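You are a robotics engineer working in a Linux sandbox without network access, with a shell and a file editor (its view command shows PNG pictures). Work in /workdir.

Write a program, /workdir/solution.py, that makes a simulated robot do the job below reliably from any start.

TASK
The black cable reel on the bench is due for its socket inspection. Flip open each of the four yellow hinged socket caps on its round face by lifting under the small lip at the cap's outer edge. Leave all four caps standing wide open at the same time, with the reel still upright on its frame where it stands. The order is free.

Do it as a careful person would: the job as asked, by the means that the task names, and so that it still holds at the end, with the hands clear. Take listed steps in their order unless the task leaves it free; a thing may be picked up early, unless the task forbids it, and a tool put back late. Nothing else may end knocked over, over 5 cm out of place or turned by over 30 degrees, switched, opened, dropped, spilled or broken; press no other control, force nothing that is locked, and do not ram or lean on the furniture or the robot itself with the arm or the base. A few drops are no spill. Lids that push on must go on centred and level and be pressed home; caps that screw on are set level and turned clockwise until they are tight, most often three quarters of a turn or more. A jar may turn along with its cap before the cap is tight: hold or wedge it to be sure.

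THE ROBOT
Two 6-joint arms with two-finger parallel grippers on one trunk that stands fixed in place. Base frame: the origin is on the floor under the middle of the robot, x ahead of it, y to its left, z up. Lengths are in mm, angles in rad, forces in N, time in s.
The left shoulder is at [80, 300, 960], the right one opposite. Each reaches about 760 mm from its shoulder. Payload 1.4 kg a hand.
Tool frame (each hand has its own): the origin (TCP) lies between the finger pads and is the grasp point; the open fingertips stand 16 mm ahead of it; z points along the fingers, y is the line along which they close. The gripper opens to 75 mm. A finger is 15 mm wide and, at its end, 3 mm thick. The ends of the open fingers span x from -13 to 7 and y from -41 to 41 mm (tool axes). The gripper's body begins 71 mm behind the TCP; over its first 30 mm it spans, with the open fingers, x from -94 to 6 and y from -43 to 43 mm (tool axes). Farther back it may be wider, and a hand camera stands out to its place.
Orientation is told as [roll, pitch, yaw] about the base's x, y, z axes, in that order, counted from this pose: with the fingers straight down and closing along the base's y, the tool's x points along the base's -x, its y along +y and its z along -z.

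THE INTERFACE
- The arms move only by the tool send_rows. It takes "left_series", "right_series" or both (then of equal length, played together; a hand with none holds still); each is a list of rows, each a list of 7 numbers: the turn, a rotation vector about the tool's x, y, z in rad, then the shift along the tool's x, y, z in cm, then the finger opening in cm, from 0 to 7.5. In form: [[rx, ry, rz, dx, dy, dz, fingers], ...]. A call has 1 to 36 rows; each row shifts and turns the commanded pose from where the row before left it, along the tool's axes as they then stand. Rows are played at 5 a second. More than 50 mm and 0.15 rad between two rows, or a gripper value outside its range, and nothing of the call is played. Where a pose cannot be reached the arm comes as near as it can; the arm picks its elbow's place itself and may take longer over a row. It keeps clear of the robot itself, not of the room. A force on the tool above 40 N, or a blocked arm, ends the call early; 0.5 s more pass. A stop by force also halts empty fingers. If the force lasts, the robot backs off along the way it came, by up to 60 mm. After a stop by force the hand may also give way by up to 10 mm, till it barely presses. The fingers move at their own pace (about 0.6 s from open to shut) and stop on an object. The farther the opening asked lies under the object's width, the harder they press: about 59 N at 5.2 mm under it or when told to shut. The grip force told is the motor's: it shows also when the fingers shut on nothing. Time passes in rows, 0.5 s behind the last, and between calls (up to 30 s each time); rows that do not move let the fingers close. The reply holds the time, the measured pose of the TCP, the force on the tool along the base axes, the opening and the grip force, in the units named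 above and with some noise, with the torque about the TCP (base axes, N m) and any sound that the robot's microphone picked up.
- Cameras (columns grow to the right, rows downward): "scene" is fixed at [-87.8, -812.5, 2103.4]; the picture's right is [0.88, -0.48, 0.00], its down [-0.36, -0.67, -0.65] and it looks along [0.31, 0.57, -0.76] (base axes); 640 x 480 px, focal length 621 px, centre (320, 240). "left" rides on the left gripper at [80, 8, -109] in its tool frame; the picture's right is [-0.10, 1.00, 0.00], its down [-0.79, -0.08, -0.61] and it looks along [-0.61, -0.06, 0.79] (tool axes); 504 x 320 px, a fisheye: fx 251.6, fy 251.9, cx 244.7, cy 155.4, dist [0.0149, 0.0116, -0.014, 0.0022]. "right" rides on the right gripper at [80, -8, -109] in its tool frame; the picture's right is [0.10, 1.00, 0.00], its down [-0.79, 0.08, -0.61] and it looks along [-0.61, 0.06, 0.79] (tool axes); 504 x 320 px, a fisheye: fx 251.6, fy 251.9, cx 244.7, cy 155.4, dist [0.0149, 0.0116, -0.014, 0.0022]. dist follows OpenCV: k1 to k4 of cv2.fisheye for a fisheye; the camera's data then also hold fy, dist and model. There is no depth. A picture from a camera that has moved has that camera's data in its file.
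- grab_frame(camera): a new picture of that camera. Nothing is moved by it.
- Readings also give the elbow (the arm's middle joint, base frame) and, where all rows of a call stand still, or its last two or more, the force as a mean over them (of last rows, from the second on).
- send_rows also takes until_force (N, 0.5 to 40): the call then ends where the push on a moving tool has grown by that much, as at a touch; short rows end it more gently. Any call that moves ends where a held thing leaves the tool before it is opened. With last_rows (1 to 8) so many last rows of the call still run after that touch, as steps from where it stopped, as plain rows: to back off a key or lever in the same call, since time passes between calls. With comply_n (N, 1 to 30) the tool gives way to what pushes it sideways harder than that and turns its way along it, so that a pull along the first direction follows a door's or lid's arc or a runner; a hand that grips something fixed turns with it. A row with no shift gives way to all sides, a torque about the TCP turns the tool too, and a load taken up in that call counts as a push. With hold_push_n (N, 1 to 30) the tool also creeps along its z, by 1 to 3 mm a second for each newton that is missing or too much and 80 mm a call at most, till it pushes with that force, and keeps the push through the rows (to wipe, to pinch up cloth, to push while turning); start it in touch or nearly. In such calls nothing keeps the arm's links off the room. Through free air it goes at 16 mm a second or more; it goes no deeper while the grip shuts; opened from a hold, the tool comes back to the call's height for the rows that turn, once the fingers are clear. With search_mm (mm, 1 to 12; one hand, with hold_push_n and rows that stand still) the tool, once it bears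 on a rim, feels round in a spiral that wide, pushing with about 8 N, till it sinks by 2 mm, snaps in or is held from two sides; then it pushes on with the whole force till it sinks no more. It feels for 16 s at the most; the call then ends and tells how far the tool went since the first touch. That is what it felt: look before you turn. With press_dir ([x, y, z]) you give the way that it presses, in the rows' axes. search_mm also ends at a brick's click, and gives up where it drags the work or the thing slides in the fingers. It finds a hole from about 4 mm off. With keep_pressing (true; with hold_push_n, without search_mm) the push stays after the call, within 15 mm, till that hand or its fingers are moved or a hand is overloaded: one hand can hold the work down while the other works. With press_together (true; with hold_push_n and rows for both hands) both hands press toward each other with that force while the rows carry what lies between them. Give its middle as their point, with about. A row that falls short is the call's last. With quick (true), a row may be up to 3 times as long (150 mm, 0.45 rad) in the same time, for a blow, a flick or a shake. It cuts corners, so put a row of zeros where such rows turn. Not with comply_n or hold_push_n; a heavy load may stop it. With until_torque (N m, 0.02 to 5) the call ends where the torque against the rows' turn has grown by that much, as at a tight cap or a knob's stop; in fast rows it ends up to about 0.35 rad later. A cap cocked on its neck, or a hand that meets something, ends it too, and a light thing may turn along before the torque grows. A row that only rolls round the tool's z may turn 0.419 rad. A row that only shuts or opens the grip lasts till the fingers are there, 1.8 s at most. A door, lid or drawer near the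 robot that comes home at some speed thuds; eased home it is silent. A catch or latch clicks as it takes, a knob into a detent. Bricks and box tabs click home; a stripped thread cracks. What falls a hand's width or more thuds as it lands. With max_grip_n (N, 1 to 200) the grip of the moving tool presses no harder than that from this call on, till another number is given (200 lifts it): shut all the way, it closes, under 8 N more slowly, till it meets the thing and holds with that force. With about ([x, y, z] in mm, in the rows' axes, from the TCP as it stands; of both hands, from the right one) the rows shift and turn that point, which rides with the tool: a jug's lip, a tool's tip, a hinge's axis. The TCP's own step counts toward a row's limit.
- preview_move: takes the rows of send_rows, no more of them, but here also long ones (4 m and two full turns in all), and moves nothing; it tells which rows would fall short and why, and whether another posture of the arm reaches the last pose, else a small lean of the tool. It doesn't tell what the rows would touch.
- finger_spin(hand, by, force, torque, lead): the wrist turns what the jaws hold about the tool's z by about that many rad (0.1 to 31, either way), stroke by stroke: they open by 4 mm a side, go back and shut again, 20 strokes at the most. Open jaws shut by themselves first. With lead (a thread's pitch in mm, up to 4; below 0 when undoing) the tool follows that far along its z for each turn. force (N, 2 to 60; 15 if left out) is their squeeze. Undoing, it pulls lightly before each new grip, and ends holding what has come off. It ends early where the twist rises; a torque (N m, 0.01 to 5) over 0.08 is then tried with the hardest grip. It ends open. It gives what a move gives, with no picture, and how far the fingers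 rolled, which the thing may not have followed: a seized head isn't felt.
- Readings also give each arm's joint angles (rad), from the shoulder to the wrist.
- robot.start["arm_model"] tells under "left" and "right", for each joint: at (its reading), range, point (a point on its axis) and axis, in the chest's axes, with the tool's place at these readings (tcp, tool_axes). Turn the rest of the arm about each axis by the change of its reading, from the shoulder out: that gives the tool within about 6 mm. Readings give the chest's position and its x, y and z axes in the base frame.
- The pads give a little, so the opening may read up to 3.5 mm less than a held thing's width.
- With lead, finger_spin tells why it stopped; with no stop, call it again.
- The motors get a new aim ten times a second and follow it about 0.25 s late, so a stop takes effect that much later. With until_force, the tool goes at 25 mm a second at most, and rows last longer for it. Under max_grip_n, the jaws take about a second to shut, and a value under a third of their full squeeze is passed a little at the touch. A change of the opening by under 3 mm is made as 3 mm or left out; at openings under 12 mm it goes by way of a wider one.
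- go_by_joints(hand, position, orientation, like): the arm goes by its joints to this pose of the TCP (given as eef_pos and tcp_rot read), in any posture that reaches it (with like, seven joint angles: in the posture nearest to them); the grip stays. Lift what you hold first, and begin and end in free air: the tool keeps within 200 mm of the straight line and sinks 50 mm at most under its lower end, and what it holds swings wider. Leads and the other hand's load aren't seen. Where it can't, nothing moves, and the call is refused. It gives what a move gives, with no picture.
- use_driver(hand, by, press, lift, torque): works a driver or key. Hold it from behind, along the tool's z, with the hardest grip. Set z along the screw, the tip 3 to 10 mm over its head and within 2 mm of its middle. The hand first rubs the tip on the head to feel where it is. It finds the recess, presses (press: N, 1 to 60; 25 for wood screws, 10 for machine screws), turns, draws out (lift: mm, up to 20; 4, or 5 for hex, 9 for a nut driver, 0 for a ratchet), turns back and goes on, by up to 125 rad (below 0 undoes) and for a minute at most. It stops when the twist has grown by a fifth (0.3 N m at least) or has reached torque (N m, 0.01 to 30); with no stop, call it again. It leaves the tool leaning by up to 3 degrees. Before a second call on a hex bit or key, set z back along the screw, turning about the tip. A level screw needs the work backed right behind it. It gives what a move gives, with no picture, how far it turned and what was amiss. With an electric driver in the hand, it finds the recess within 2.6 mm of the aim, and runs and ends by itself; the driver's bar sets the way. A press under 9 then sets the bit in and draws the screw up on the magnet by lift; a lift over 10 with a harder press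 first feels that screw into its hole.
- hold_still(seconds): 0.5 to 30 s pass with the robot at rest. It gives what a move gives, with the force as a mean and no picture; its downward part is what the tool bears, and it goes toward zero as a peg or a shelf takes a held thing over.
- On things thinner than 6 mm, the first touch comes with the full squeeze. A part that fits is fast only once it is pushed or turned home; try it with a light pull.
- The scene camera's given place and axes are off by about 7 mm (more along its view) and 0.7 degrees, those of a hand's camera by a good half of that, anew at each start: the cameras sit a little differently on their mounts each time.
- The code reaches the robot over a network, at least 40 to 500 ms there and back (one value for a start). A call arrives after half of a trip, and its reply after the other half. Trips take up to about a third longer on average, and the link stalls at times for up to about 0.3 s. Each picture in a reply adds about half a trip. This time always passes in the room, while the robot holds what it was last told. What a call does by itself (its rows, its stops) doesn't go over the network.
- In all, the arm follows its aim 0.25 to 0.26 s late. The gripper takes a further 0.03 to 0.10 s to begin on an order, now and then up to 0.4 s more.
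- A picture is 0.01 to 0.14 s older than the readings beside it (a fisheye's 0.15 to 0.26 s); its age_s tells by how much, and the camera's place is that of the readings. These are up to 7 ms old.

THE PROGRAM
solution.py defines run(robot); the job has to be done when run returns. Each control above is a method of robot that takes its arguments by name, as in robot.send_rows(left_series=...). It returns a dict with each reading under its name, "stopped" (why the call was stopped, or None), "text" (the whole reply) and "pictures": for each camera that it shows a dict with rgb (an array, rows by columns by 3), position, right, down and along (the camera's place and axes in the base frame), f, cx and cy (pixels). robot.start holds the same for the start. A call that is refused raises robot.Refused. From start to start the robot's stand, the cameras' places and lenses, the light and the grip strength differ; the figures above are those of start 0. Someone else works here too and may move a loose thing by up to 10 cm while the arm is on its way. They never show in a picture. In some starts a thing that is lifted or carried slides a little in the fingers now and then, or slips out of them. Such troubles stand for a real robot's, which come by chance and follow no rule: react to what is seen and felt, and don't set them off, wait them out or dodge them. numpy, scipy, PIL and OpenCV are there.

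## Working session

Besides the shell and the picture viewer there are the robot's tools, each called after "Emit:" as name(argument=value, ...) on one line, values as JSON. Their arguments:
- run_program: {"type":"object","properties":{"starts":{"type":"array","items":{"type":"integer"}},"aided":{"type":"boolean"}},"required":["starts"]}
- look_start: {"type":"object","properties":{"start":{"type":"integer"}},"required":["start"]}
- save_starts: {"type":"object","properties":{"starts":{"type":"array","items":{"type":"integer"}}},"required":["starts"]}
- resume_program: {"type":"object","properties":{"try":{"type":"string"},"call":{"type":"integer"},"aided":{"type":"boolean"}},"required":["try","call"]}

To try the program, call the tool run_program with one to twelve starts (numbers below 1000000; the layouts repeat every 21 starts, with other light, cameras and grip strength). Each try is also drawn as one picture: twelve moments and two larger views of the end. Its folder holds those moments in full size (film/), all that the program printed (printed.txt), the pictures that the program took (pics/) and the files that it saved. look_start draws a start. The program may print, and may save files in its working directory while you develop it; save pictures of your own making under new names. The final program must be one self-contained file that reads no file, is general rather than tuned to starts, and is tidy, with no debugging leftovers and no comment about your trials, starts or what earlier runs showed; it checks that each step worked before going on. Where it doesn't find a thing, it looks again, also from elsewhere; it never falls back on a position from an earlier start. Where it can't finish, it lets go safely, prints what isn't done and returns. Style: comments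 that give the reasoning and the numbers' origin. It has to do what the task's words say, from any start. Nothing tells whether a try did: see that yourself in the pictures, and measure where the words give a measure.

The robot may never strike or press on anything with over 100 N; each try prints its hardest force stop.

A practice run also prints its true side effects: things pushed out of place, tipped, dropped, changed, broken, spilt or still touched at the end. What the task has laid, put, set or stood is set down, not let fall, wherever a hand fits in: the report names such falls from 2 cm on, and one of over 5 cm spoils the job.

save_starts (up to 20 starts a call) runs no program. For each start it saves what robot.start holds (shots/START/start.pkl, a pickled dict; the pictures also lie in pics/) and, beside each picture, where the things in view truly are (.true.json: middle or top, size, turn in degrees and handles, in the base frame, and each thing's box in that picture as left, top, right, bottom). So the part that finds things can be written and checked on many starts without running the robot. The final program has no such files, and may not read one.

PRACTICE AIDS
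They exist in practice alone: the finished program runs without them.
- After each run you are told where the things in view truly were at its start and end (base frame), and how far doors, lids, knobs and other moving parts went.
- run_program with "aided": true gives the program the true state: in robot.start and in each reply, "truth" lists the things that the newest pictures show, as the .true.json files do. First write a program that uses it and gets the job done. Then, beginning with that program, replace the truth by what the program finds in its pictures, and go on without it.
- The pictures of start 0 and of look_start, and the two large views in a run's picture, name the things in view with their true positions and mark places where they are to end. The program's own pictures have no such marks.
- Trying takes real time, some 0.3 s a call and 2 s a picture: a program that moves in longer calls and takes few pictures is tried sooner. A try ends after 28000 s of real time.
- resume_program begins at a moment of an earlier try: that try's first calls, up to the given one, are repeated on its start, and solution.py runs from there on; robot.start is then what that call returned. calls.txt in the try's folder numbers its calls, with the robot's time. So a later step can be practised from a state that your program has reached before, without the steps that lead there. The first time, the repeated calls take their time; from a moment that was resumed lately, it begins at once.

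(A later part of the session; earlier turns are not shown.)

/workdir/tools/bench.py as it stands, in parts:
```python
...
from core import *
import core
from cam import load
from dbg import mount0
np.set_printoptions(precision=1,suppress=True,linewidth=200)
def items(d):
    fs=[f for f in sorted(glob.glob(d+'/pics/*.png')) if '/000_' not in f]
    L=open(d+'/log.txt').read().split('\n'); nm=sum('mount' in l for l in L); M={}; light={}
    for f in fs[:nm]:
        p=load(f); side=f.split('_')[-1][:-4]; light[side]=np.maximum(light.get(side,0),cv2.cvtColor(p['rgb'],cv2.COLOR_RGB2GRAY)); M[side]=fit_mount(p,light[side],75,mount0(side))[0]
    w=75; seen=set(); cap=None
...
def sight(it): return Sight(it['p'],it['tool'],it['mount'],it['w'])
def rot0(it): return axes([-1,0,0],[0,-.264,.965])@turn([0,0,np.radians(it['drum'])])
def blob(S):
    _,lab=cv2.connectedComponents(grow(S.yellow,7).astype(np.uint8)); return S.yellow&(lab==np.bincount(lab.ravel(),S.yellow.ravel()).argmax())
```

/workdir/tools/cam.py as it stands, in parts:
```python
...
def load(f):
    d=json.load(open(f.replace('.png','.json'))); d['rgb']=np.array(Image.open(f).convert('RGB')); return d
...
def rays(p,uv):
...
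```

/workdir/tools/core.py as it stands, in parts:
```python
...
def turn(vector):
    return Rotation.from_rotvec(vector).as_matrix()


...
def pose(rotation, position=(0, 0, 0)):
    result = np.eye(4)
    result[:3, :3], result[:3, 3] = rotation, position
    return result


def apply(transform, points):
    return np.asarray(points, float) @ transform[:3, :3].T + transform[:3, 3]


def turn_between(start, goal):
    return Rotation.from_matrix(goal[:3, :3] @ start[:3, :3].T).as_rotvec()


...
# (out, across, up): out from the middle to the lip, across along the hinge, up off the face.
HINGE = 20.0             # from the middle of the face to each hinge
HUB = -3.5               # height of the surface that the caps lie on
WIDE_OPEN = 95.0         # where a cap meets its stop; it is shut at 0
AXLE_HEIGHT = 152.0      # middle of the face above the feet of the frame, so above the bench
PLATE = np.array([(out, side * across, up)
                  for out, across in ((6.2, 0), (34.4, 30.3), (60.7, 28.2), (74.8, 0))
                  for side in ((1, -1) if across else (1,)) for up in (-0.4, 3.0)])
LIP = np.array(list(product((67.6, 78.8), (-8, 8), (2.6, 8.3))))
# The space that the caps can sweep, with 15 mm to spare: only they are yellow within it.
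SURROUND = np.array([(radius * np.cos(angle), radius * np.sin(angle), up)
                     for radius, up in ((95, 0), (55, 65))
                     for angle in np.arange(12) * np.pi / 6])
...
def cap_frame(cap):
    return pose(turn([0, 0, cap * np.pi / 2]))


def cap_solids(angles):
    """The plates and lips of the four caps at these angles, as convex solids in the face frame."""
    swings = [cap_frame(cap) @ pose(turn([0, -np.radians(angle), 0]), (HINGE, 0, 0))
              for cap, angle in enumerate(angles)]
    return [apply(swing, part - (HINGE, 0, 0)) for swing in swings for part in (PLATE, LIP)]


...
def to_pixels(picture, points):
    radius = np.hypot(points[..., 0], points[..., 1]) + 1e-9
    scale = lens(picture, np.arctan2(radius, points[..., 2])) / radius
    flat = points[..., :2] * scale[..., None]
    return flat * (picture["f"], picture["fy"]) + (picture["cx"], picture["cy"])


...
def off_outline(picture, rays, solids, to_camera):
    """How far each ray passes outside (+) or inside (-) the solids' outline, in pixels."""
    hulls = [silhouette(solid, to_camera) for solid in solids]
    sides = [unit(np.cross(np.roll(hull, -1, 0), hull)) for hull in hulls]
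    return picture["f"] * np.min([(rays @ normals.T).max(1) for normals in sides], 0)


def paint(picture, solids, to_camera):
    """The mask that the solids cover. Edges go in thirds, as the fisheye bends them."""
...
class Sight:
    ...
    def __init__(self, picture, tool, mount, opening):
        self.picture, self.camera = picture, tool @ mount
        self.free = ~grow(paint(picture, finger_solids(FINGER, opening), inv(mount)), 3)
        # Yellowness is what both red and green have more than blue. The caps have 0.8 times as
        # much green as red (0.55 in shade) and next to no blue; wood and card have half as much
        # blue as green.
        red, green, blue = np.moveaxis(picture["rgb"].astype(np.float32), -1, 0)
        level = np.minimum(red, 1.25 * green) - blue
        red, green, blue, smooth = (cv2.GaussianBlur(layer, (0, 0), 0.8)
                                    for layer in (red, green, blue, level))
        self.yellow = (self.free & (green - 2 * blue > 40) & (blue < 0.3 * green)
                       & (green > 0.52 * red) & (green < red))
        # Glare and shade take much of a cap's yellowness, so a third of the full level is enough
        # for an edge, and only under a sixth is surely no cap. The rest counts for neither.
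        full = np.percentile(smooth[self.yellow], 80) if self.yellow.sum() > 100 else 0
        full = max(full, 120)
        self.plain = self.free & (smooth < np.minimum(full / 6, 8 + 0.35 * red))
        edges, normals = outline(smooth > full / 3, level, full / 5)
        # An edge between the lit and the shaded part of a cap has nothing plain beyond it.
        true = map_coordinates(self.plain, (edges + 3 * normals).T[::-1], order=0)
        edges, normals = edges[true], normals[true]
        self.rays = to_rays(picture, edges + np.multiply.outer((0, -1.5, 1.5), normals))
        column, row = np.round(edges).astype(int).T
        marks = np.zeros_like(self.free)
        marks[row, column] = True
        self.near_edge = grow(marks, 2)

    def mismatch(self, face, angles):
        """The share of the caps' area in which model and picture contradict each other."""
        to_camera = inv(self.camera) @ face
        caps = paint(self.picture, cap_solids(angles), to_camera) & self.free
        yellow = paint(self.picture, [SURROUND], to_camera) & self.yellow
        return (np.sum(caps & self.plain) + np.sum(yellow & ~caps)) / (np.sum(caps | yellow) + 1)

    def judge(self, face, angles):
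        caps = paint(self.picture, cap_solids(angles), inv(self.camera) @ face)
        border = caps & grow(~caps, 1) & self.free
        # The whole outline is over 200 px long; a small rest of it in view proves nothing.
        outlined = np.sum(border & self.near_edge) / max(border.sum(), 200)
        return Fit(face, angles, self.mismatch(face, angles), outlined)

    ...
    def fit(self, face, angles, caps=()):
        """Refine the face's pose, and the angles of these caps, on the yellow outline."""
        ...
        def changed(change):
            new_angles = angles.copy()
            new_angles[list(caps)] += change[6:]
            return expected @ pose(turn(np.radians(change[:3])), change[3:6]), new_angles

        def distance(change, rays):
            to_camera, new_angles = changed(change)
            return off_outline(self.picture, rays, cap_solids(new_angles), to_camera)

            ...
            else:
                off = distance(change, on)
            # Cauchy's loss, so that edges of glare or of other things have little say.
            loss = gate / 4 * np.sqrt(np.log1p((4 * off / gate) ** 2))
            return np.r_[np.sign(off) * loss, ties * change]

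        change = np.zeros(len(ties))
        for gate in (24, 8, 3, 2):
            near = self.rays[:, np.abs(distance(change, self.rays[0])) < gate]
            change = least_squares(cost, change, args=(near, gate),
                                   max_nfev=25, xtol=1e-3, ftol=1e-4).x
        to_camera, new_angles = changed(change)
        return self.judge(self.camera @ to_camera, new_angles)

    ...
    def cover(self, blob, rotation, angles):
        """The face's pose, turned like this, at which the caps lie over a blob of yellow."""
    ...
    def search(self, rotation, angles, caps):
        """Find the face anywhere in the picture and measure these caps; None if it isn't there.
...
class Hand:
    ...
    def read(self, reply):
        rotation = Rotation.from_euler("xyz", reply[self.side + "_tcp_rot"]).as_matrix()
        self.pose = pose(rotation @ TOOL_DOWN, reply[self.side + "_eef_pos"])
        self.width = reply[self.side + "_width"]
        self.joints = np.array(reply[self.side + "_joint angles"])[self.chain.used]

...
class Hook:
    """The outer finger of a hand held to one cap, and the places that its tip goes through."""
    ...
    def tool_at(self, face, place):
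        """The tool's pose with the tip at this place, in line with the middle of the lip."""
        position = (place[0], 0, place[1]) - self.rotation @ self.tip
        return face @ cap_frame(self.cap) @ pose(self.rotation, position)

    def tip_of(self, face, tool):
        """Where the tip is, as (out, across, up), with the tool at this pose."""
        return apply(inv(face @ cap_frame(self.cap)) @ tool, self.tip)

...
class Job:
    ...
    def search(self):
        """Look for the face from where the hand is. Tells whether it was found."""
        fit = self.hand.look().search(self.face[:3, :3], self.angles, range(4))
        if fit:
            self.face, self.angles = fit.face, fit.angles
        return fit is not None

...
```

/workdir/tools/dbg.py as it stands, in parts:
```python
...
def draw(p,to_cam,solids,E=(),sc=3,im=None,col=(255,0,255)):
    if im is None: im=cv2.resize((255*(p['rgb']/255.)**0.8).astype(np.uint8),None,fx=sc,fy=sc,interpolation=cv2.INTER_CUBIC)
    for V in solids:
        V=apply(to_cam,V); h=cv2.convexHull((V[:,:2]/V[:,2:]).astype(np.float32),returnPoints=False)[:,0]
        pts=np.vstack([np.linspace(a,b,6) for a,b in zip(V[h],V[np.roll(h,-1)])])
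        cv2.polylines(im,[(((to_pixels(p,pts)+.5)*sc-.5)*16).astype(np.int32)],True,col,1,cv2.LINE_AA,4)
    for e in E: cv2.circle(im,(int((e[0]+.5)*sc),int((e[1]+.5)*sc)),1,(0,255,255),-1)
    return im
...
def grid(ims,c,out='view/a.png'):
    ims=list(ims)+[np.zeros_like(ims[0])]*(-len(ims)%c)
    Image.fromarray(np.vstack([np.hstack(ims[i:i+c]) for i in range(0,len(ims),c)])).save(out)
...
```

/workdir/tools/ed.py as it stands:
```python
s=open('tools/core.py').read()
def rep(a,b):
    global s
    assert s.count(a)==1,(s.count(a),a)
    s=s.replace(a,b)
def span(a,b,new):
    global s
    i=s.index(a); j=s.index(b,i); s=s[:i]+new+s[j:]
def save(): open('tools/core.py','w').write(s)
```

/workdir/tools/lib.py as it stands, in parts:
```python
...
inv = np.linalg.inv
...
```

View /workdir/view/a.png

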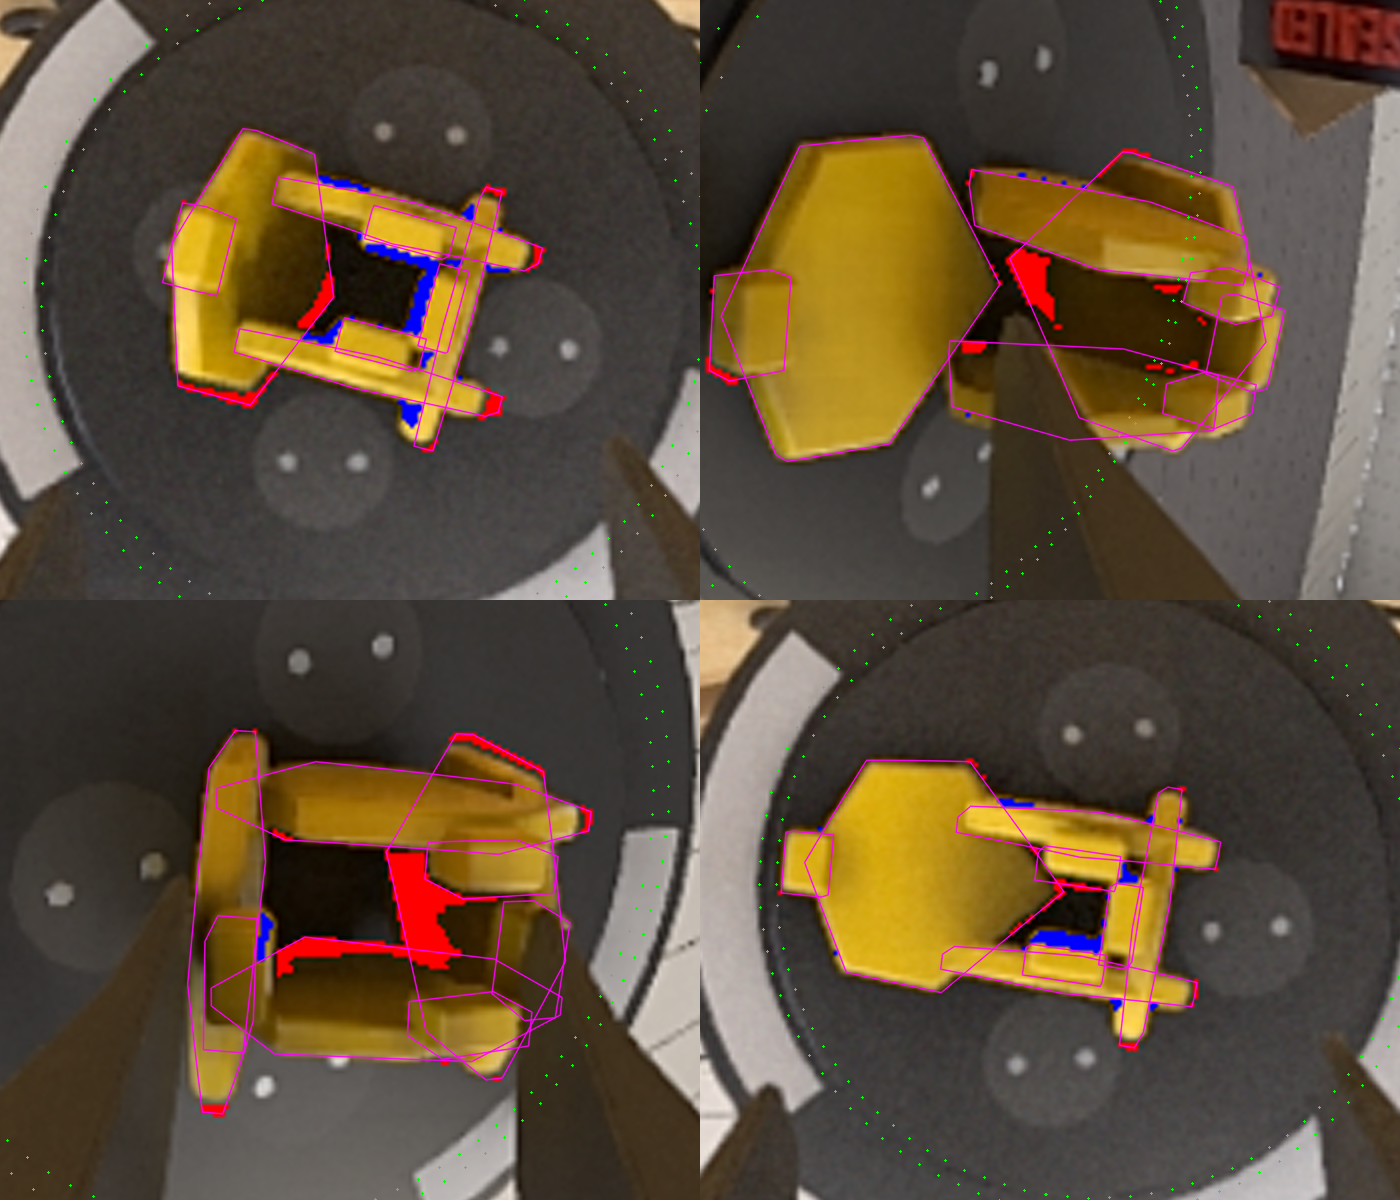

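```bash
cd /workdir && ls -la /tmp/items.pkl; cat > tools/bundle.py <<'EOF'
from bench import *
its=pickle.load(open('/tmp/items.pkl','rb'))
names='hu hz o0 o1 a1 o2 a2 o3 lo hi l0 l1 lw llo lhi bias'.split()
P0=np.array([20,0,6.2,34.4,30.3,60.7,28.2,74.8,-.4,3.0,67.6,78.8,8,2.6,8.3,0.])
WELL=np.array(list(product((-17,17),(-17,17),(-3.5,40))))
def solids(P,angles):
    hu,hz,o0,o1,a1,o2,a2,o3,lo,hi,l0,l1,lw,llo,lhi,b=P
    PL=np.array([(o,s*a,u) for o,a in ((o0,0),(o1,a1),(o2,a2),(o3,0)) for s in ((1,-1) if a else (1,)) for u in (lo,hi)])
    LP=np.array(list(product((l0,l1),(-lw,lw),(llo,lhi))))
    sw=[cap_frame(c)@pose(turn([0,-np.radians(a),0]),(hu,0,hz)) for c,a in enumerate(angles)]
    return [apply(s,p-(hu,0,hz)) for s in sw for p in (PL,LP)]
D=[]
for it in its:
    S=sight(it); tc=inv(S.camera)@it['face']
    if it['q'][0]>0.2: continue
    r=S.rays[0]; d=off_outline(S.picture,r,solids(P0,it['a']),tc); w=off_outline(S.picture,r,[WELL],tc)
    r=r[(abs(d)<5)&(w>0)]
    if len(r)>100: D.append([S.picture,r,it['a'],tc,it,S.camera])
print(len(D))
def res(d,P,c): return off_outline(d[0],d[1],solids(P,d[2]),d[3]@pose(turn(np.radians(c[:3])),c[3:]))-P[-1]
free=[i for i,n in enumerate(names) if n in sys.argv[1].split(',')]
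P=P0.copy()
for k in range(9):
    H=np.eye(len(free))*5; g=H@(P-P0)[free]; keep=[]; tot=0;n=0
    for d in D:
        z=np.zeros(6); r=res(d,P,z); w=1/(1+(r/(1.0 if k<3 else .5))**2); tot+=np.log1p((r/.5)**2).sum(); n+=len(r)
        A=np.array([(res(d,P,e*.05)-r)/.05 for e in np.eye(6)]).T
        B=np.array([(res(d,P+np.eye(len(P))[i]*.05,z)-r)/.05 for i in free]).T
        AA=inv(A.T@(A*w[:,None])+np.eye(6)*.05); AB=A.T@(B*w[:,None]); Ar=A.T@(w*r)
        H+=B.T@(B*w[:,None])-AB.T@AA@AB; g+=B.T@(w*r)-AB.T@AA@Ar; keep.append((AA,AB,Ar))
    dP=-np.linalg.solve(H,g)*1.3; P[free]+=dP
    for d,(AA,AB,Ar) in zip(D,keep):
        c=-AA@(Ar+AB@dP); d[3]=d[3]@pose(turn(np.radians(c[:3])),c[3:])
    print(k,round(tot/n,4),' '.join(f'{n}={v:.2f}' for n,v in zip(names,P)))
for d in D:
    it=d[4]
    if it['front']:
        f=d[5]@d[3]; print(it['run'][-6:],it['n'],it['side'][0],it['a'],f[:3,3],np.degrees(turn_between(pose(rot0(it)),f)),round(np.median(abs(res(d,P,np.zeros(6)))),2))
EOF
python tools/bundle.py hu,hz,o0,o1,a1,o2,o3,lo,hi,l0,lw,llo,lhi,bias
```

```text
-rw-r--r-- 1 agent agent 60104290 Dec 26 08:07 /tmp/items.pkl
121
0 0.8569 hu=20.34 hz=0.70 o0=7.32 o1=34.53 a1=30.12 o2=60.70 a2=28.20 o3=74.87 lo=-0.96 hi=3.75 l0=67.82 l1=78.80 lw=7.85 llo=2.35 lhi=8.67 bias=0.18
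1 0.5235 hu=20.51 hz=1.07 o0=7.99 o1=34.69 a1=29.99 o2=60.80 a2=28.20 o3=74.80 lo=-0.93 hi=4.12 l0=67.89 l1=78.80 lw=7.65 llo=2.15 lhi=9.19 bias=0.40
2 0.4097 hu=20.54 hz=1.32 o0=8.23 o1=34.78 a1=29.93 o2=60.86 a2=28.20 o3=74.77 lo=-0.75 hi=4.35 l0=67.92 l1=78.80 lw=7.54 llo=2.22 lhi=9.52 bias=0.52
3 0.3787 hu=20.53 hz=1.23 o0=8.09 o1=34.82 a1=29.91 o2=60.85 a2=28.20 o3=74.79 lo=-0.87 hi=4.25 l0=67.84 l1=78.80 lw=7.51 llo=2.08 lhi=9.45 bias=0.55
4 0.3694 hu=20.53 hz=1.21 o0=8.01 o1=34.85 a1=29.90 o2=60.85 a2=28.20 o3=74.80 lo=-0.89 hi=4.22 l0=67.79 l1=78.80 lw=7.50 llo=2.05 lhi=9.44 bias=0.57
5 0.3641 hu=20.53 hz=1.22 o0=7.97 o1=34.86 a1=29.89 o2=60.85 a2=28.20 o3=74.80 lo=-0.89 hi=4.22 l0=67.73 l1=78.80 lw=7.49 llo=2.05 lhi=9.45 bias=0.58
6 0.3606 hu=20.53 hz=1.24 o0=7.96 o1=34.87 a1=29.89 o2=60.85 a2=28.20 o3=74.80 lo=-0.86 hi=4.25 l0=67.71 l1=78.80 lw=7.48 llo=2.07 lhi=9.47 bias=0.59
7 0.3576 hu=20.53 hz=1.26 o0=7.95 o1=34.88 a1=29.89 o2=60.85 a2=28.20 o3=74.80 lo=-0.85 hi=4.26 l0=67.71 l1=78.80 lw=7.48 llo=2.08 lhi=9.48 bias=0.59
8 0.3556 hu=20.53 hz=1.25 o0=7.95 o1=34.88 a1=29.88 o2=60.85 a2=28.20 o3=74.80 lo=-0.85 hi=4.26 l0=67.71 l1=78.80 lw=7.48 llo=2.08 lhi=9.48 bias=0.59
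start0 3 l [ 0.1  0.  -0.  -0. ] [ 569.6   63.9 1043.3] [ 0.1  1.4 -0.4] 0.21
start0 4 l [ 0.1  0.  -0.  -0. ] [ 572.4   78.1 1043.1] [ 0.5  2.1 -1.2] 0.13
start0 13 l [ 0.1  0.  95.  -0. ] [ 572.2   77.9 1043.1] [-0.4  2.4 -0.9] 0.17
start0 21 l [95.   0.  94.8 -0. ] [ 572.4   77.4 1043.8] [-0.2  2.6 -0.8] 0.13
start0 32 l [95.  94.6 94.4 -0. ] [ 570.8   77.9 1042.8] [-0.9  2.6 -0.4] 0.19
start0 41 r [95.  94.7 94.2 -0. ] [ 581.    96.6 1047. ] [13.4  5.   1. ] 0.32
start0 49 r [95.  94.8 88.5 63.6] [ 580.6   95.2 1048.2] [13.1  1.9 -0.7] 0.2
start0 50 l [95.  94.8 88.5 63.6] [ 580.2   75.2 1043.3] [11.8  1.7 -2.6] 0.15
start0 51 l [95.  94.8 88.5 63.6] [ 582.6   89.5 1044. ] [11.7  1.5 -2.9] 0.17
start0 58 l [95.  94.8 91.9 63.6] [ 581.    89.4 1043.2] [11.7  1.5 -3.1] 0.18
start0 59 l [95.  94.8 91.9 63.6] [ 579.2   75.6 1043.3] [11.   1.7 -1.6] 0.15
start0 60 l [95.  94.8 91.9 63.6] [ 582.    89.2 1042.9] [11.6  1.7 -3.3] 0.18
start0 61 l [95.  94.8 91.9 63.6] [ 579.7   76.4 1042.3] [11.1  2.5 -1.6] 0.22
start0 62 l [95.  94.8 91.9 63.6] [ 582.8   88.9 1044.4] [11.5  1.5 -3. ] 0.17
start0 63 l [95.  94.8 91.9 63.6] [ 579.6   77.  1042.8] [11.4  1.8 -1.9] 0.16
start0 64 l [95.  94.8 91.9 63.6] [ 582.1   91.4 1044.5] [11.7  0.4  1. ] 0.21
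start0 65 l [95.  94.8 91.9 63.6] [ 579.2   76.4 1043.2] [11.1  1.8 -1.7] 0.16
start1 4 l [ 0.1  0.  -0.  -0. ] [ 672.    79.6 1046.8] [-1.   1.2  0.3] 0.14
start1 12 l [ 0.1  0.  95.  -0. ] [ 672.3   79.6 1046.3] [-1.9  0.5  0.4] 0.14
start1 20 l [95.   0.  94.7 -0. ] [ 671.5   78.9 1046.9] [-1.7  1.6  0.4] 0.14
start1 28 l [95.  95.  94.5 -0. ] [ 672.5   79.7 1046.3] [-1.6  0.1  0.4] 0.18
start1 38 l [95.  95.  94.3  0. ] [ 682.9   92.  1046.7] [10.2  0.9  1.2] 0.24
start1 49 l [95.  95.  92.5 61.3] [ 685.3   92.2 1046.2] [9.9 0.8 0.8] 0.19
start1 51 l [95.  95.  92.5 61.3] [ 685.    91.4 1047.5] [10.2 -0.1 -1.4] 0.19
start1 53 l [95.  95.  92.5 61.3] [ 685.9   91.  1046.7] [10.4  1.6  0.4] 0.22
start1 58 r [95.  95.  92.5 61.3] [ 686.2   86.2 1042.2] [16.1  4.8 -2.6] 0.25
start1 60 l [95.  95.  92.5 61.3] [ 685.    92.5 1046.9] [10.2  0.7 -0.6] 0.18
start2 3 l [ 0.1  0.  -0.  -0. ] [ 620.5   61.2 1020.4] [-1.8  4.7  0.9] 0.19
start2 4 l [ 0.1  0.  -0.  -0. ] [ 629.6   83.6 1022.7] [ 1.2  4.4 -0.5] 0.16
start2 12 l [ 0.1  0.  95.  -0. ] [ 627.9   84.1 1024.1] [ 0.8  3.8 -0.5] 0.18
start2 20 l [95.   0.  94.7 -0. ] [ 628.2   85.  1025. ] [ 1.2  3.7 -1.7] 0.17
start2 29 l [95.  90.8 94.5 -0. ] [ 627.    82.9 1022.8] [-1.8  2.8 -0.8] 0.26
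start2 31 r [95.  90.8 94.5 -0. ] [ 612.4   84.  1059.5] [ 2.  -0.3 -1.5] 0.18
start2 42 r [95.  91.  88.9 54.2] [ 618.9   91.6 1060.9] [12.2 -0.1 -1.7] 0.16
start2 44 l [95.  91.  88.9 54.2] [ 634.5   89.5 1022. ] [ 8.3  3.9 -2.1] 0.2
start2 45 l [95.  91.  88.9 54.2] [ 636.5   91.6 1022.1] [ 8.   2.2 -2.5] 0.27
start2 54 l [95.  91.  88.9 54.2] [ 629.1   90.3 1023.1] [ 8.   3.8 -0.4] 0.18
start2 61 l [95.  91.  91.1 54.2] [ 630.7   91.  1023.8] [5.8 3.5 0.1] 0.19
start2 63 l [95.  91.  91.1 54.2] [ 635.5   84.5 1020. ] [ 5.6  5.4 -0.1] 0.2
start2 65 l [95.  91.  91.1 54.2] [ 634.4   87.4 1024.1] [ 5.6  3.3 -2.2] 0.17
start2 66 l [95.  91.  91.1 54.2] [ 629.1   66.1 1021.2] [ 2.1  1.2 -2.2] 0.24
start2 67 l [95.  91.  91.1 54.2] [ 634.8   89.  1022.6] [ 5.9  3.5 -1.3] 0.17
start2 75 l [95.  91.  91.1 61.1] [ 632.8   89.  1022.7] [ 5.2  4.6 -1.4] 0.31
start2 76 l [95.  91.  91.1 61.1] [ 621.7   64.2 1018.7] [ 2.2  3.  -2.2] 0.22
start2 77 l [95.  91.  91.1 61.1] [ 636.7   86.8 1022.7] [ 5.7  5.6 -1.2] 0.22
start2 78 l [95.  91.  91.1 61.1] [ 627.2   66.7 1020.8] [ 2.7  2.4 -2. ] 0.22
start2 79 l [95.  91.  91.1 61.1] [ 636.    87.3 1023.6] [ 5.7  5.8 -1. ] 0.2
start2 80 l [95.  91.  91.1 61.1] [ 627.1   66.5 1018.8] [ 2.6  2.7 -1.5] 0.23
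start2 81 l [95.  91.  91.1 61.1] [ 636.1   84.7 1026.6] [ 6.1 -1.7 -3.4] 0.43
```

```bash
cd /workdir && sed -i 's/turn(\[0,0,np.radians(it\[.drum.\])\])/turn([0,0,-np.radians(it["drum"])])/' tools/bench.py && grep -n "def rot0" tools/bench.py && cat > tools/bundle2.py <<'EOF'
import sys,re
src=open('tools/bundle.py').read()
G=float(sys.argv[2]); only=sys.argv[3] if len(sys.argv)>3 else ''
src=src.replace("D=[]","""import core
_o=core.outline
def o2(mask,level,least):
    rgb=core.CUR['rgb'].astype(np.float32); lin=255*(rgb/255)**G
    r,g,b=np.moveaxis(lin,-1,0); lv=np.minimum(r,1.25**G*g)-b
    return _o(mask,lv,least*.5**(G-1))
core.outline=o2
its=[i for i in its if only in i['run']]
D=[]""").replace("S=sight(it);","core.CUR=it['p']; S=sight(it);").replace("    print(k,","    if k==8: print(k,").replace("if it['front']:","if False:")
src=src.replace("P=P0.copy()","P0=np.array([20.5,1.25,7.95,34.9,29.9,60.85,28.2,74.8,-.85,4.26,67.7,78.8,7.5,2.1,9.5,.3]); P=P0.copy()")
exec(src)
EOF
F=hu,hz,o0,o1,a1,o2,o3,lo,hi,l0,lw,llo,lhi,bias
(python tools/bundle2.py $F 2.2; for s in start0 start1 start2; do python tools/bundle2.py bias 1 $s; done) > /tmp/a.txt & (python tools/bundle2.py $F 1.5; python tools/bundle2.py $F,a2 1; ) > /tmp/b.txt; wait; cat /tmp/a.txt /tmp/b.txt
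```

```text
23:def rot0(it): return axes([-1,0,0],[0,-.264,.965])@turn([0,0,-np.radians(it["drum"])])
121
8 0.3816 hu=20.47 hz=1.59 o0=8.10 o1=34.93 a1=29.90 o2=60.75 a2=28.20 o3=74.88 lo=-0.68 hi=4.66 l0=67.81 l1=78.80 lw=7.52 llo=2.17 lhi=10.05 bias=0.24
41
8 0.3387 hu=20.50 hz=1.25 o0=7.95 o1=34.90 a1=29.90 o2=60.85 a2=28.20 o3=74.80 lo=-0.85 hi=4.26 l0=67.70 l1=78.80 lw=7.50 llo=2.10 lhi=9.50 bias=0.55
31
8 0.3467 hu=20.50 hz=1.25 o0=7.95 o1=34.90 a1=29.90 o2=60.85 a2=28.20 o3=74.80 lo=-0.85 hi=4.26 l0=67.70 l1=78.80 lw=7.50 llo=2.10 lhi=9.50 bias=0.50
49
8 0.3731 hu=20.50 hz=1.25 o0=7.95 o1=34.90 a1=29.90 o2=60.85 a2=28.20 o3=74.80 lo=-0.85 hi=4.26 l0=67.70 l1=78.80 lw=7.50 llo=2.10 lhi=9.50 bias=0.73
121
8 0.3604 hu=20.50 hz=1.76 o0=8.23 o1=34.89 a1=29.92 o2=60.83 a2=28.20 o3=74.84 lo=-0.43 hi=4.83 l0=67.92 l1=78.80 lw=7.51 llo=2.42 lhi=10.21 bias=0.42
121
8 0.3422 hu=20.56 hz=1.65 o0=8.47 o1=35.13 a1=29.68 o2=60.89 a2=27.79 o3=74.58 lo=-0.25 hi=4.60 l0=67.77 l1=78.80 lw=7.21 llo=2.77 lhi=9.70 bias=0.98
```

```bash
cd /workdir && cp tools/core.py tools/core_010.py && cat > /tmp/e.py <<'EOF'
import sys; sys.path.insert(0,'tools')
from ed import *
import ed
rep("HINGE = 20.0 ","HINGE = 20.5 ")
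rep("HUB = -3.5 ","HUB = -4.0 ")
span("PLATE = np.array","# The space that the caps can sweep","""PLATE = np.array([(out, side * across, up)
                  for out, across in ((8.0, 0), (34.9, 29.9), (60.8, 28.2), (74.8, 0))
                  for side in ((1, -1) if across else (1,)) for up in (-2.1, 3.0)])
LIP = np.array(list(product((67.7, 78.8), (-7.5, 7.5), (0.8, 8.2))))
# The well between open caps. It is so dark that their outline can't be told there.
WELL = np.array(list(product((-17, 17), (-17, 17), (HUB, 40))))
""")
rep("""        edges, normals = edges[true], normals[true]
""","""        # The bright caps bleed into the dark reel by 0.6 px.
        edges, normals = (edges - 0.6 * normals)[true], normals[true]
""")
rep("""        yellow = paint(self.picture, [SURROUND], to_camera) & self.yellow
        return (np.sum(caps & self.plain) + np.sum(yellow & ~caps)) / (np.sum(caps | yellow) + 1)
""","""        yellow = paint(self.picture, [SURROUND], to_camera) & self.yellow
        plain = ~paint(self.picture, [WELL], to_camera) & self.plain
        return (np.sum(caps & plain) + np.sum(yellow & ~caps)) / (np.sum(caps | yellow) + 1)
""")
rep("""        caps = paint(self.picture, cap_solids(angles), inv(self.camera) @ face)
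        border""","""        caps = paint(self.picture, [WELL, *cap_solids(angles)], inv(self.camera) @ face)
        border""")
rep("""            near = self.rays[:, np.abs(distance(change, self.rays[0])) < gate]
""","""            lit = off_outline(self.picture, self.rays[0], [WELL], changed(change)[0]) > 0
            near = self.rays[:, lit & (np.abs(distance(change, self.rays[0])) < gate)]
""")
save()
EOF
python /tmp/e.py && cat > tools/t6.py <<'EOF'
from bench import *
import pickle
out=[]
for d in sys.argv[1:]:
    L=open(d+'/log.txt').read().split('\n'); hooks={}; goals={}; hk=None
    for l in L:
        m=re.search(r'=== cap (\d) at (\S+) (\w+) tilt (\d+) lean (\S+)',l)
        if m: hk=(int(m[1]),float(m[2]),int(m[4]),int(m[5]))
        m=re.search(r'pic(\d+) goal \[(.*?)\].*F \[(.*?)\]',l)
        if m: hooks[int(m[1])]=hk; goals[int(m[1])]=(np.array(m[2].split(),float),np.array(m[3].split(),float))
    for it in items(d):
        S=sight(it); f=S.fit(S.cover(blob(S),rot0(it),it['a']),it['a']); f=S.fit(f.face,it['a']); it['face']=f.face; it['q']=(f.mismatch,f.outlined); out.append(it)
        q=f'{f.mismatch:.3f}/{f.outlined:.2f}'
        if it['front']:
            if it['n']<52 or f.mismatch>.05 or f.outlined<.75: print(d[-10:],it['n'],it['side'][0],it['a'],f.face[:3,3],np.degrees(turn_between(pose(rot0(it)),f.face)),q)
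        else:
            cap,ang,tilt,lean=hooks[it['n']]; g,F=goals[it['n']]
            hs=[Hook(cap,ang,(tilt,lean,it['w']),s) for s in (1,-1)]; h=min(hs,key=lambda h:norm(turn_between(h.tool_at(f.face,g),it['tool'])))
            if g[1]<0 or f.mismatch>.05 or f.outlined<.75: print('   ',it['n'],it['side'][0],hooks[it['n']],g,'tip',h.tip_of(f.face,it['tool']),'F',F,it['a'][cap],q)
q=np.array([i['q'] for i in out]); print(len(q),np.percentile(q[:,0],[50,90,99,100])*100,np.percentile(q[:,1],[50,10,1,0])*100)
pickle.dump(out,open('/tmp/items.pkl','wb'))
EOF
python tools/t6.py runs/010_start0 runs/010_start1 runs/010_start2
```

```text
010_start0 3 l [ 0.1  0.  -0.  -0. ] [ 567.7   64.4 1043.5] [-0.4  1.1 -0.3] 0.053/0.74
010_start0 4 l [ 0.1  0.  -0.  -0. ] [ 571.1   78.1 1043.2] [ 0.1  2.  -1.2] 0.046/0.99
    8 l (2, 0.0, 20, 35) [80.8 -3.5] tip [82.4  1.  -0.7] F [-3.4 -0.4  6.5] -0.0 0.003/0.95
    9 l (2, 0.0, 20, 35) [68.8 -2. ] tip [81.3  0.7 -1.1] F [ 6.   0.  -1.3] -0.0 0.003/0.94
    10 l (2, 0.0, 20, 35) [63.8 -2. ] tip [79.2  0.8 -1. ] F [ 5.7 -1.   0.1] 0.0 0.002/0.92
010_start0 13 l [ 0.1  0.  95.  -0. ] [ 571.4   77.9 1043.2] [ 0.2  1.  -1.3] 0.049/0.97
    15 l (0, 0.0, 40, 0) [90.9 24.5] tip [88.9 -4.8 26.1] F [-5.4  2.8  5.9] 0.1 0.030/0.71
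    16 l (0, 0.0, 40, 0) [90.9  8.5] tip [93.4 -2.1 10.5] F [-5.1  2.   4.9] 0.1 0.030/0.69
    17 l (0, 0.0, 40, 0) [80.8 -3.5] tip [86.9 -0.9 -0.7] F [1.8 0.2 0.2] 0.1 0.024/0.72
    18 l (0, 0.0, 40, 0) [68.8 -2. ] tip [77.9 -1.6 -0.4] F [ 6.4 -2.9 -3.7] 0.9 0.020/0.71
010_start0 21 l [95.   0.  94.8 -0. ] [ 570.9   77.4 1044. ] [ 0.1 -0.3 -1. ] 0.040/0.98
    25 l (1, 0.0, 40, 0) [80.8 -3.5] tip [85.3  6.1 -0.5] F [ 1.  -0.9  2.7] 0.0 0.005/0.87
    28 l (1, 0.0, 40, 0) [80.8 -3.5] tip [84.8  5.1 -0.5] F [0.5 2.8 6. ] 0.0 0.004/0.87
    29 l (1, 0.0, 40, 0) [68.8 -2. ] tip [78.2  4.6 -0.9] F [ 1.6 -0.4  7.2] 0.6 0.002/0.90
010_start0 32 l [95.  94.6 94.4 -0. ] [ 568.3   77.5 1044.6] [ 1.3 -1.5 -1.2] 0.048/1.00
    37 r (3, 0.0, 40, 15) [80.8 -3.5] tip [88.  -1.3 -0.1] F [ 4.9  2.6 11.9] -0.0 0.003/0.91
    38 r (3, 0.0, 40, 15) [68.8 -2. ] tip [88.3 -1.9  0.5] F [6.6 3.4 8.3] 0.0 0.002/0.92
    39 r (3, 0.0, 40, 15) [63.8 -2. ] tip [88.1 -1.7  0.5] F [ 7.7  4.1 12. ] 0.0 0.002/0.91
    40 r (3, 0.0, 40, 15) [58.8 -2. ] tip [87.9 -1.4  0.1] F [5.5 2.9 6.4] -0.0 0.001/0.93
010_start0 41 r [95.  94.7 94.2 -0. ] [ 581.    95.9 1048.6] [ 1.7  1.3 -0.3] 0.039/1.00
    45 r (3, 0.0, 25, 15) [80.8 -3.5] tip [83.8 -1.1 -0.5] F [2.5 1.2 4.3] -0.0 0.002/0.94
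    46 r (3, 0.0, 25, 15) [68.8 -2. ] tip [79.4 -2.3 -0. ] F [ 6.6  2.1 11. ] -0.0 0.003/0.97
010_start0 49 r [95.  94.8 88.5 63.6] [ 579.2   95.2 1048.3] [ 1.3  1.9 -0.6] 0.035/1.00
010_start0 50 l [95.  94.8 88.5 63.6] [ 578.4   76.  1043.8] [-0.1  1.2 -1.5] 0.002/0.94
010_start0 51 l [95.  94.8 88.5 63.6] [ 581.1   89.7 1044.2] [-0.1  1.7 -2.5] 0.037/0.98
010_start1 4 l [ 0.1  0.  -0.  -0. ] [ 670.7   79.6 1046.9] [-1.4  1.2  0.3] 0.024/0.98
    8 l (2, 0.0, 20, 35) [80.8 -3.5] tip [80.6  0.  -1. ] F [-0.9 -0.8  8. ] -0.0 0.001/0.89
    9 l (2, 0.0, 20, 35) [68.8 -2. ] tip [80.1  0.4 -1.3] F [ 3.3 -0.6  0.1] -0.0 0.002/0.91
010_start1 12 l [ 0.1  0.  95.  -0. ] [ 671.    79.6 1046.3] [-1.3  0.5  0.4] 0.027/0.98
    16 l (0, 0.0, 30, 0) [80.8 -3.5] tip [83.  -0.  -1.1] F [-7.4  3.3 12.3] 0.1 0.023/0.76
    17 l (0, 0.0, 30, 0) [68.8 -2. ] tip [77.5 -2.  -1.1] F [-3.9  2.3  4.8] 1.6 0.023/0.73
010_start1 20 l [95.   0.  94.7 -0. ] [ 670.1   78.9 1047. ] [-1.3  1.7  0.3] 0.013/0.99
    24 l (1, 0.0, 40, 0) [80.8 -3.5] tip [87.   2.7 -0.8] F [1.3 1.3 6.7] 0.0 0.004/0.90
    25 l (1, 0.0, 40, 0) [68.8 -2. ] tip [77.7  0.1 -0.3] F [2.5 0.4 5.7] 1.8 0.003/0.92
010_start1 28 l [95.  95.  94.5 -0. ] [ 671.1   79.7 1046.3] [-1.   0.1  0.4] 0.027/1.00
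    34 r (3, 0.0, 40, 15) [80.8 -3.5] tip [88.2  2.1 -0.3] F [ 7.7  0.8 13.8] 0.0 0.001/0.94
    35 r (3, 0.0, 40, 15) [68.8 -2. ] tip [87.9  2.4 -0.4] F [ 7.9  3.1 11.6] 0.0 0.001/0.95
    36 r (3, 0.0, 40, 15) [63.8 -2. ] tip [87.7  2.5 -0.7] F [ 8.7  1.3 17.5] 0.0 0.002/0.95
    37 r (3, 0.0, 40, 15) [58.8 -2. ] tip [88.1  2.4 -0.1] F [ 7.8  2.7 13.2] 0.0 0.001/0.94
010_start1 38 l [95.  95.  94.3  0. ] [ 686.1   91.2 1046.2] [-1.4  0.6 -1.5] 0.037/0.99
    45 r (3, 0.0, 30, 15) [80.8 -3.5] tip [85.6 -0.4  0.9] F [ 5.5  1.3 12.1] -0.0 0.003/0.94
    46 r (3, 0.0, 30, 15) [68.8 -2. ] tip [79.3 -0.5  0.4] F [ 8.2  2.5 16.2] 0.3 0.002/0.96
010_start1 49 l [95.  95.  92.5 61.3] [ 683.9   92.2 1046.3] [-1.5  0.7  0.9] 0.016/1.00
010_start1 51 l [95.  95.  92.5 61.3] [ 683.6   91.4 1047.5] [-1.2  0.  -1.3] 0.029/0.99
010_start2 3 l [ 0.1  0.  -0.  -0. ] [ 619.3   61.1 1020.5] [-2.3  4.4  0.8] 0.092/0.78
010_start2 4 l [ 0.1  0.  -0.  -0. ] [ 628.3   83.6 1022.7] [ 0.8  4.  -0.4] 0.049/0.96
    6 l (2, 9.0, 20, 35) [85.5 30.9] tip [ 82.7 -44.4 114.2] F [-2.5 -2.2  6.5] -0.0 0.476/0.25
    7 l (2, 9.0, 20, 35) [85.5 14.9] tip [109.  -11.8 179.2] F [-2.8 -0.7  4.7] -0.0 0.316/0.39
    8 l (2, 9.0, 20, 35) [81.1  2.9] tip [ 99.4 -10.  160.4] F [-0.8 -2.8  6.8] -0.0 0.314/0.29
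    9 l (2, 9.0, 20, 35) [68.5  5.9] tip [ 94.2  -6.7 148.7] F [ 2.5  1.7 -4.7] 0.3 0.337/0.31
010_start2 12 l [ 0.1  0.  95.  -0. ] [ 626.6   84.1 1024.2] [ 0.9  3.7 -0.4] 0.048/0.97
    15 l (0, 0.0, 30, 0) [87.7  8.5] tip [85.8 -2.1 10.3] F [-7.3  3.8  8.8] 0.1 0.023/0.72
    16 l (0, 0.0, 30, 0) [80.8 -3.5] tip [79.2 -0.8 -0.5] F [-8.5  5.  10.8] 0.1 0.019/0.70
    17 l (0, 0.0, 30, 0) [68.8 -2. ] tip [78.4 -2.5 -0.5] F [ 3.7 -0.1  0. ] 0.5 0.017/0.71
010_start2 20 l [95.   0.  94.7 -0. ] [ 627.1   84.9 1025. ] [ 1.2  3.4 -1. ] 0.029/0.97
    25 l (1, 0.0, 40, 0) [80.8 -3.5] tip [84.4  4.5 -0.7] F [1.6 1.6 6.1] 0.0 0.005/0.87
    26 l (1, 0.0, 40, 0) [68.8 -2. ] tip [78.2  2.9 -0.8] F [ 3.3 -2.8  0.3] 0.8 0.004/0.91
010_start2 29 l [95.  90.8 94.5 -0. ] [ 625.6   83.  1022.9] [ 0.9  2.8 -0.9] 0.054/1.00
010_start2 31 r [95.  90.8 94.5 -0. ] [ 610.5   84.1 1059.5] [ 4.6 -0.3 -1.3] 0.039/0.98
    36 r (3, 0.0, 40, 15) [80.8 -3.5] tip [88.4  0.2  0.9] F [4.9 1.4 9.3] -0.0 0.002/0.89
    37 r (3, 0.0, 40, 15) [68.8 -2. ] tip [88.3  0.4  0.9] F [ 7.9  1.  11.9] 0.0 0.003/0.90
    38 r (3, 0.0, 40, 15) [63.8 -2. ] tip [85.9  0.3  2.8] F [2.8 2.5 3. ] 1.1 0.001/0.93
    39 r (3, 0.0, 40, 15) [58.8 -2. ] tip [66.1 -2.1  1.4] F [5.2 3.1 8.3] 13.7 0.001/0.91
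010_start2 42 r [95.  91.  88.9 54.2] [ 617.3   91.6 1061. ] [ 5.  -0.1 -1.7] 0.020/0.99
010_start2 44 l [95.  91.  88.9 54.2] [ 632.8   89.8 1022.3] [ 1.1  3.8 -1.5] 0.034/1.00
010_start2 45 l [95.  91.  88.9 54.2] [ 634.9   91.8 1022.2] [ 0.9  2.3 -2.1] 0.031/1.00
198 [ 0.6  4.  31.7 47.6] [94.2 79.4 30.8 24.7]
```

```bash
cd /workdir && cat > tools/ov2.py <<'EOF'
# ov2.py start:n ...  overlay from /tmp/items.pkl with edges and plain mask
from bench import *
from dbg import draw,grid
its=pickle.load(open('/tmp/items.pkl','rb')); ims=[]
for a in sys.argv[1:]:
    s,n=a.split(':'); it=[i for i in its if i['run'].endswith('start'+s) and i['n']==int(n)][0]
    S=sight(it); p=it['p']; tc=inv(S.camera)@it['face']; q=dict(p); rgb=p['rgb'].copy(); caps=paint(p,cap_solids(it['a']),tc)&S.free
    rgb[caps&S.plain]=(255,0,0); rgb[S.yellow&~caps]=(0,0,255); q['rgb']=rgb
    im=draw(q,tc,cap_solids(it['a']),E=to_pixels(p,S.rays[0]),sc=3)
    c=(to_pixels(p,apply(tc,(0,0,20)))*3).astype(int); x0=int(np.clip(c[0]-350,0,1512-700)); y0=int(np.clip(c[1]-300,0,960-600))
    ims.append(im[y0:y0+600,x0:x0+700])
grid(ims,2)
EOF
python tools/ov2.py 0:16 2:7 2:3 2:16
```

```text
(no output)
```

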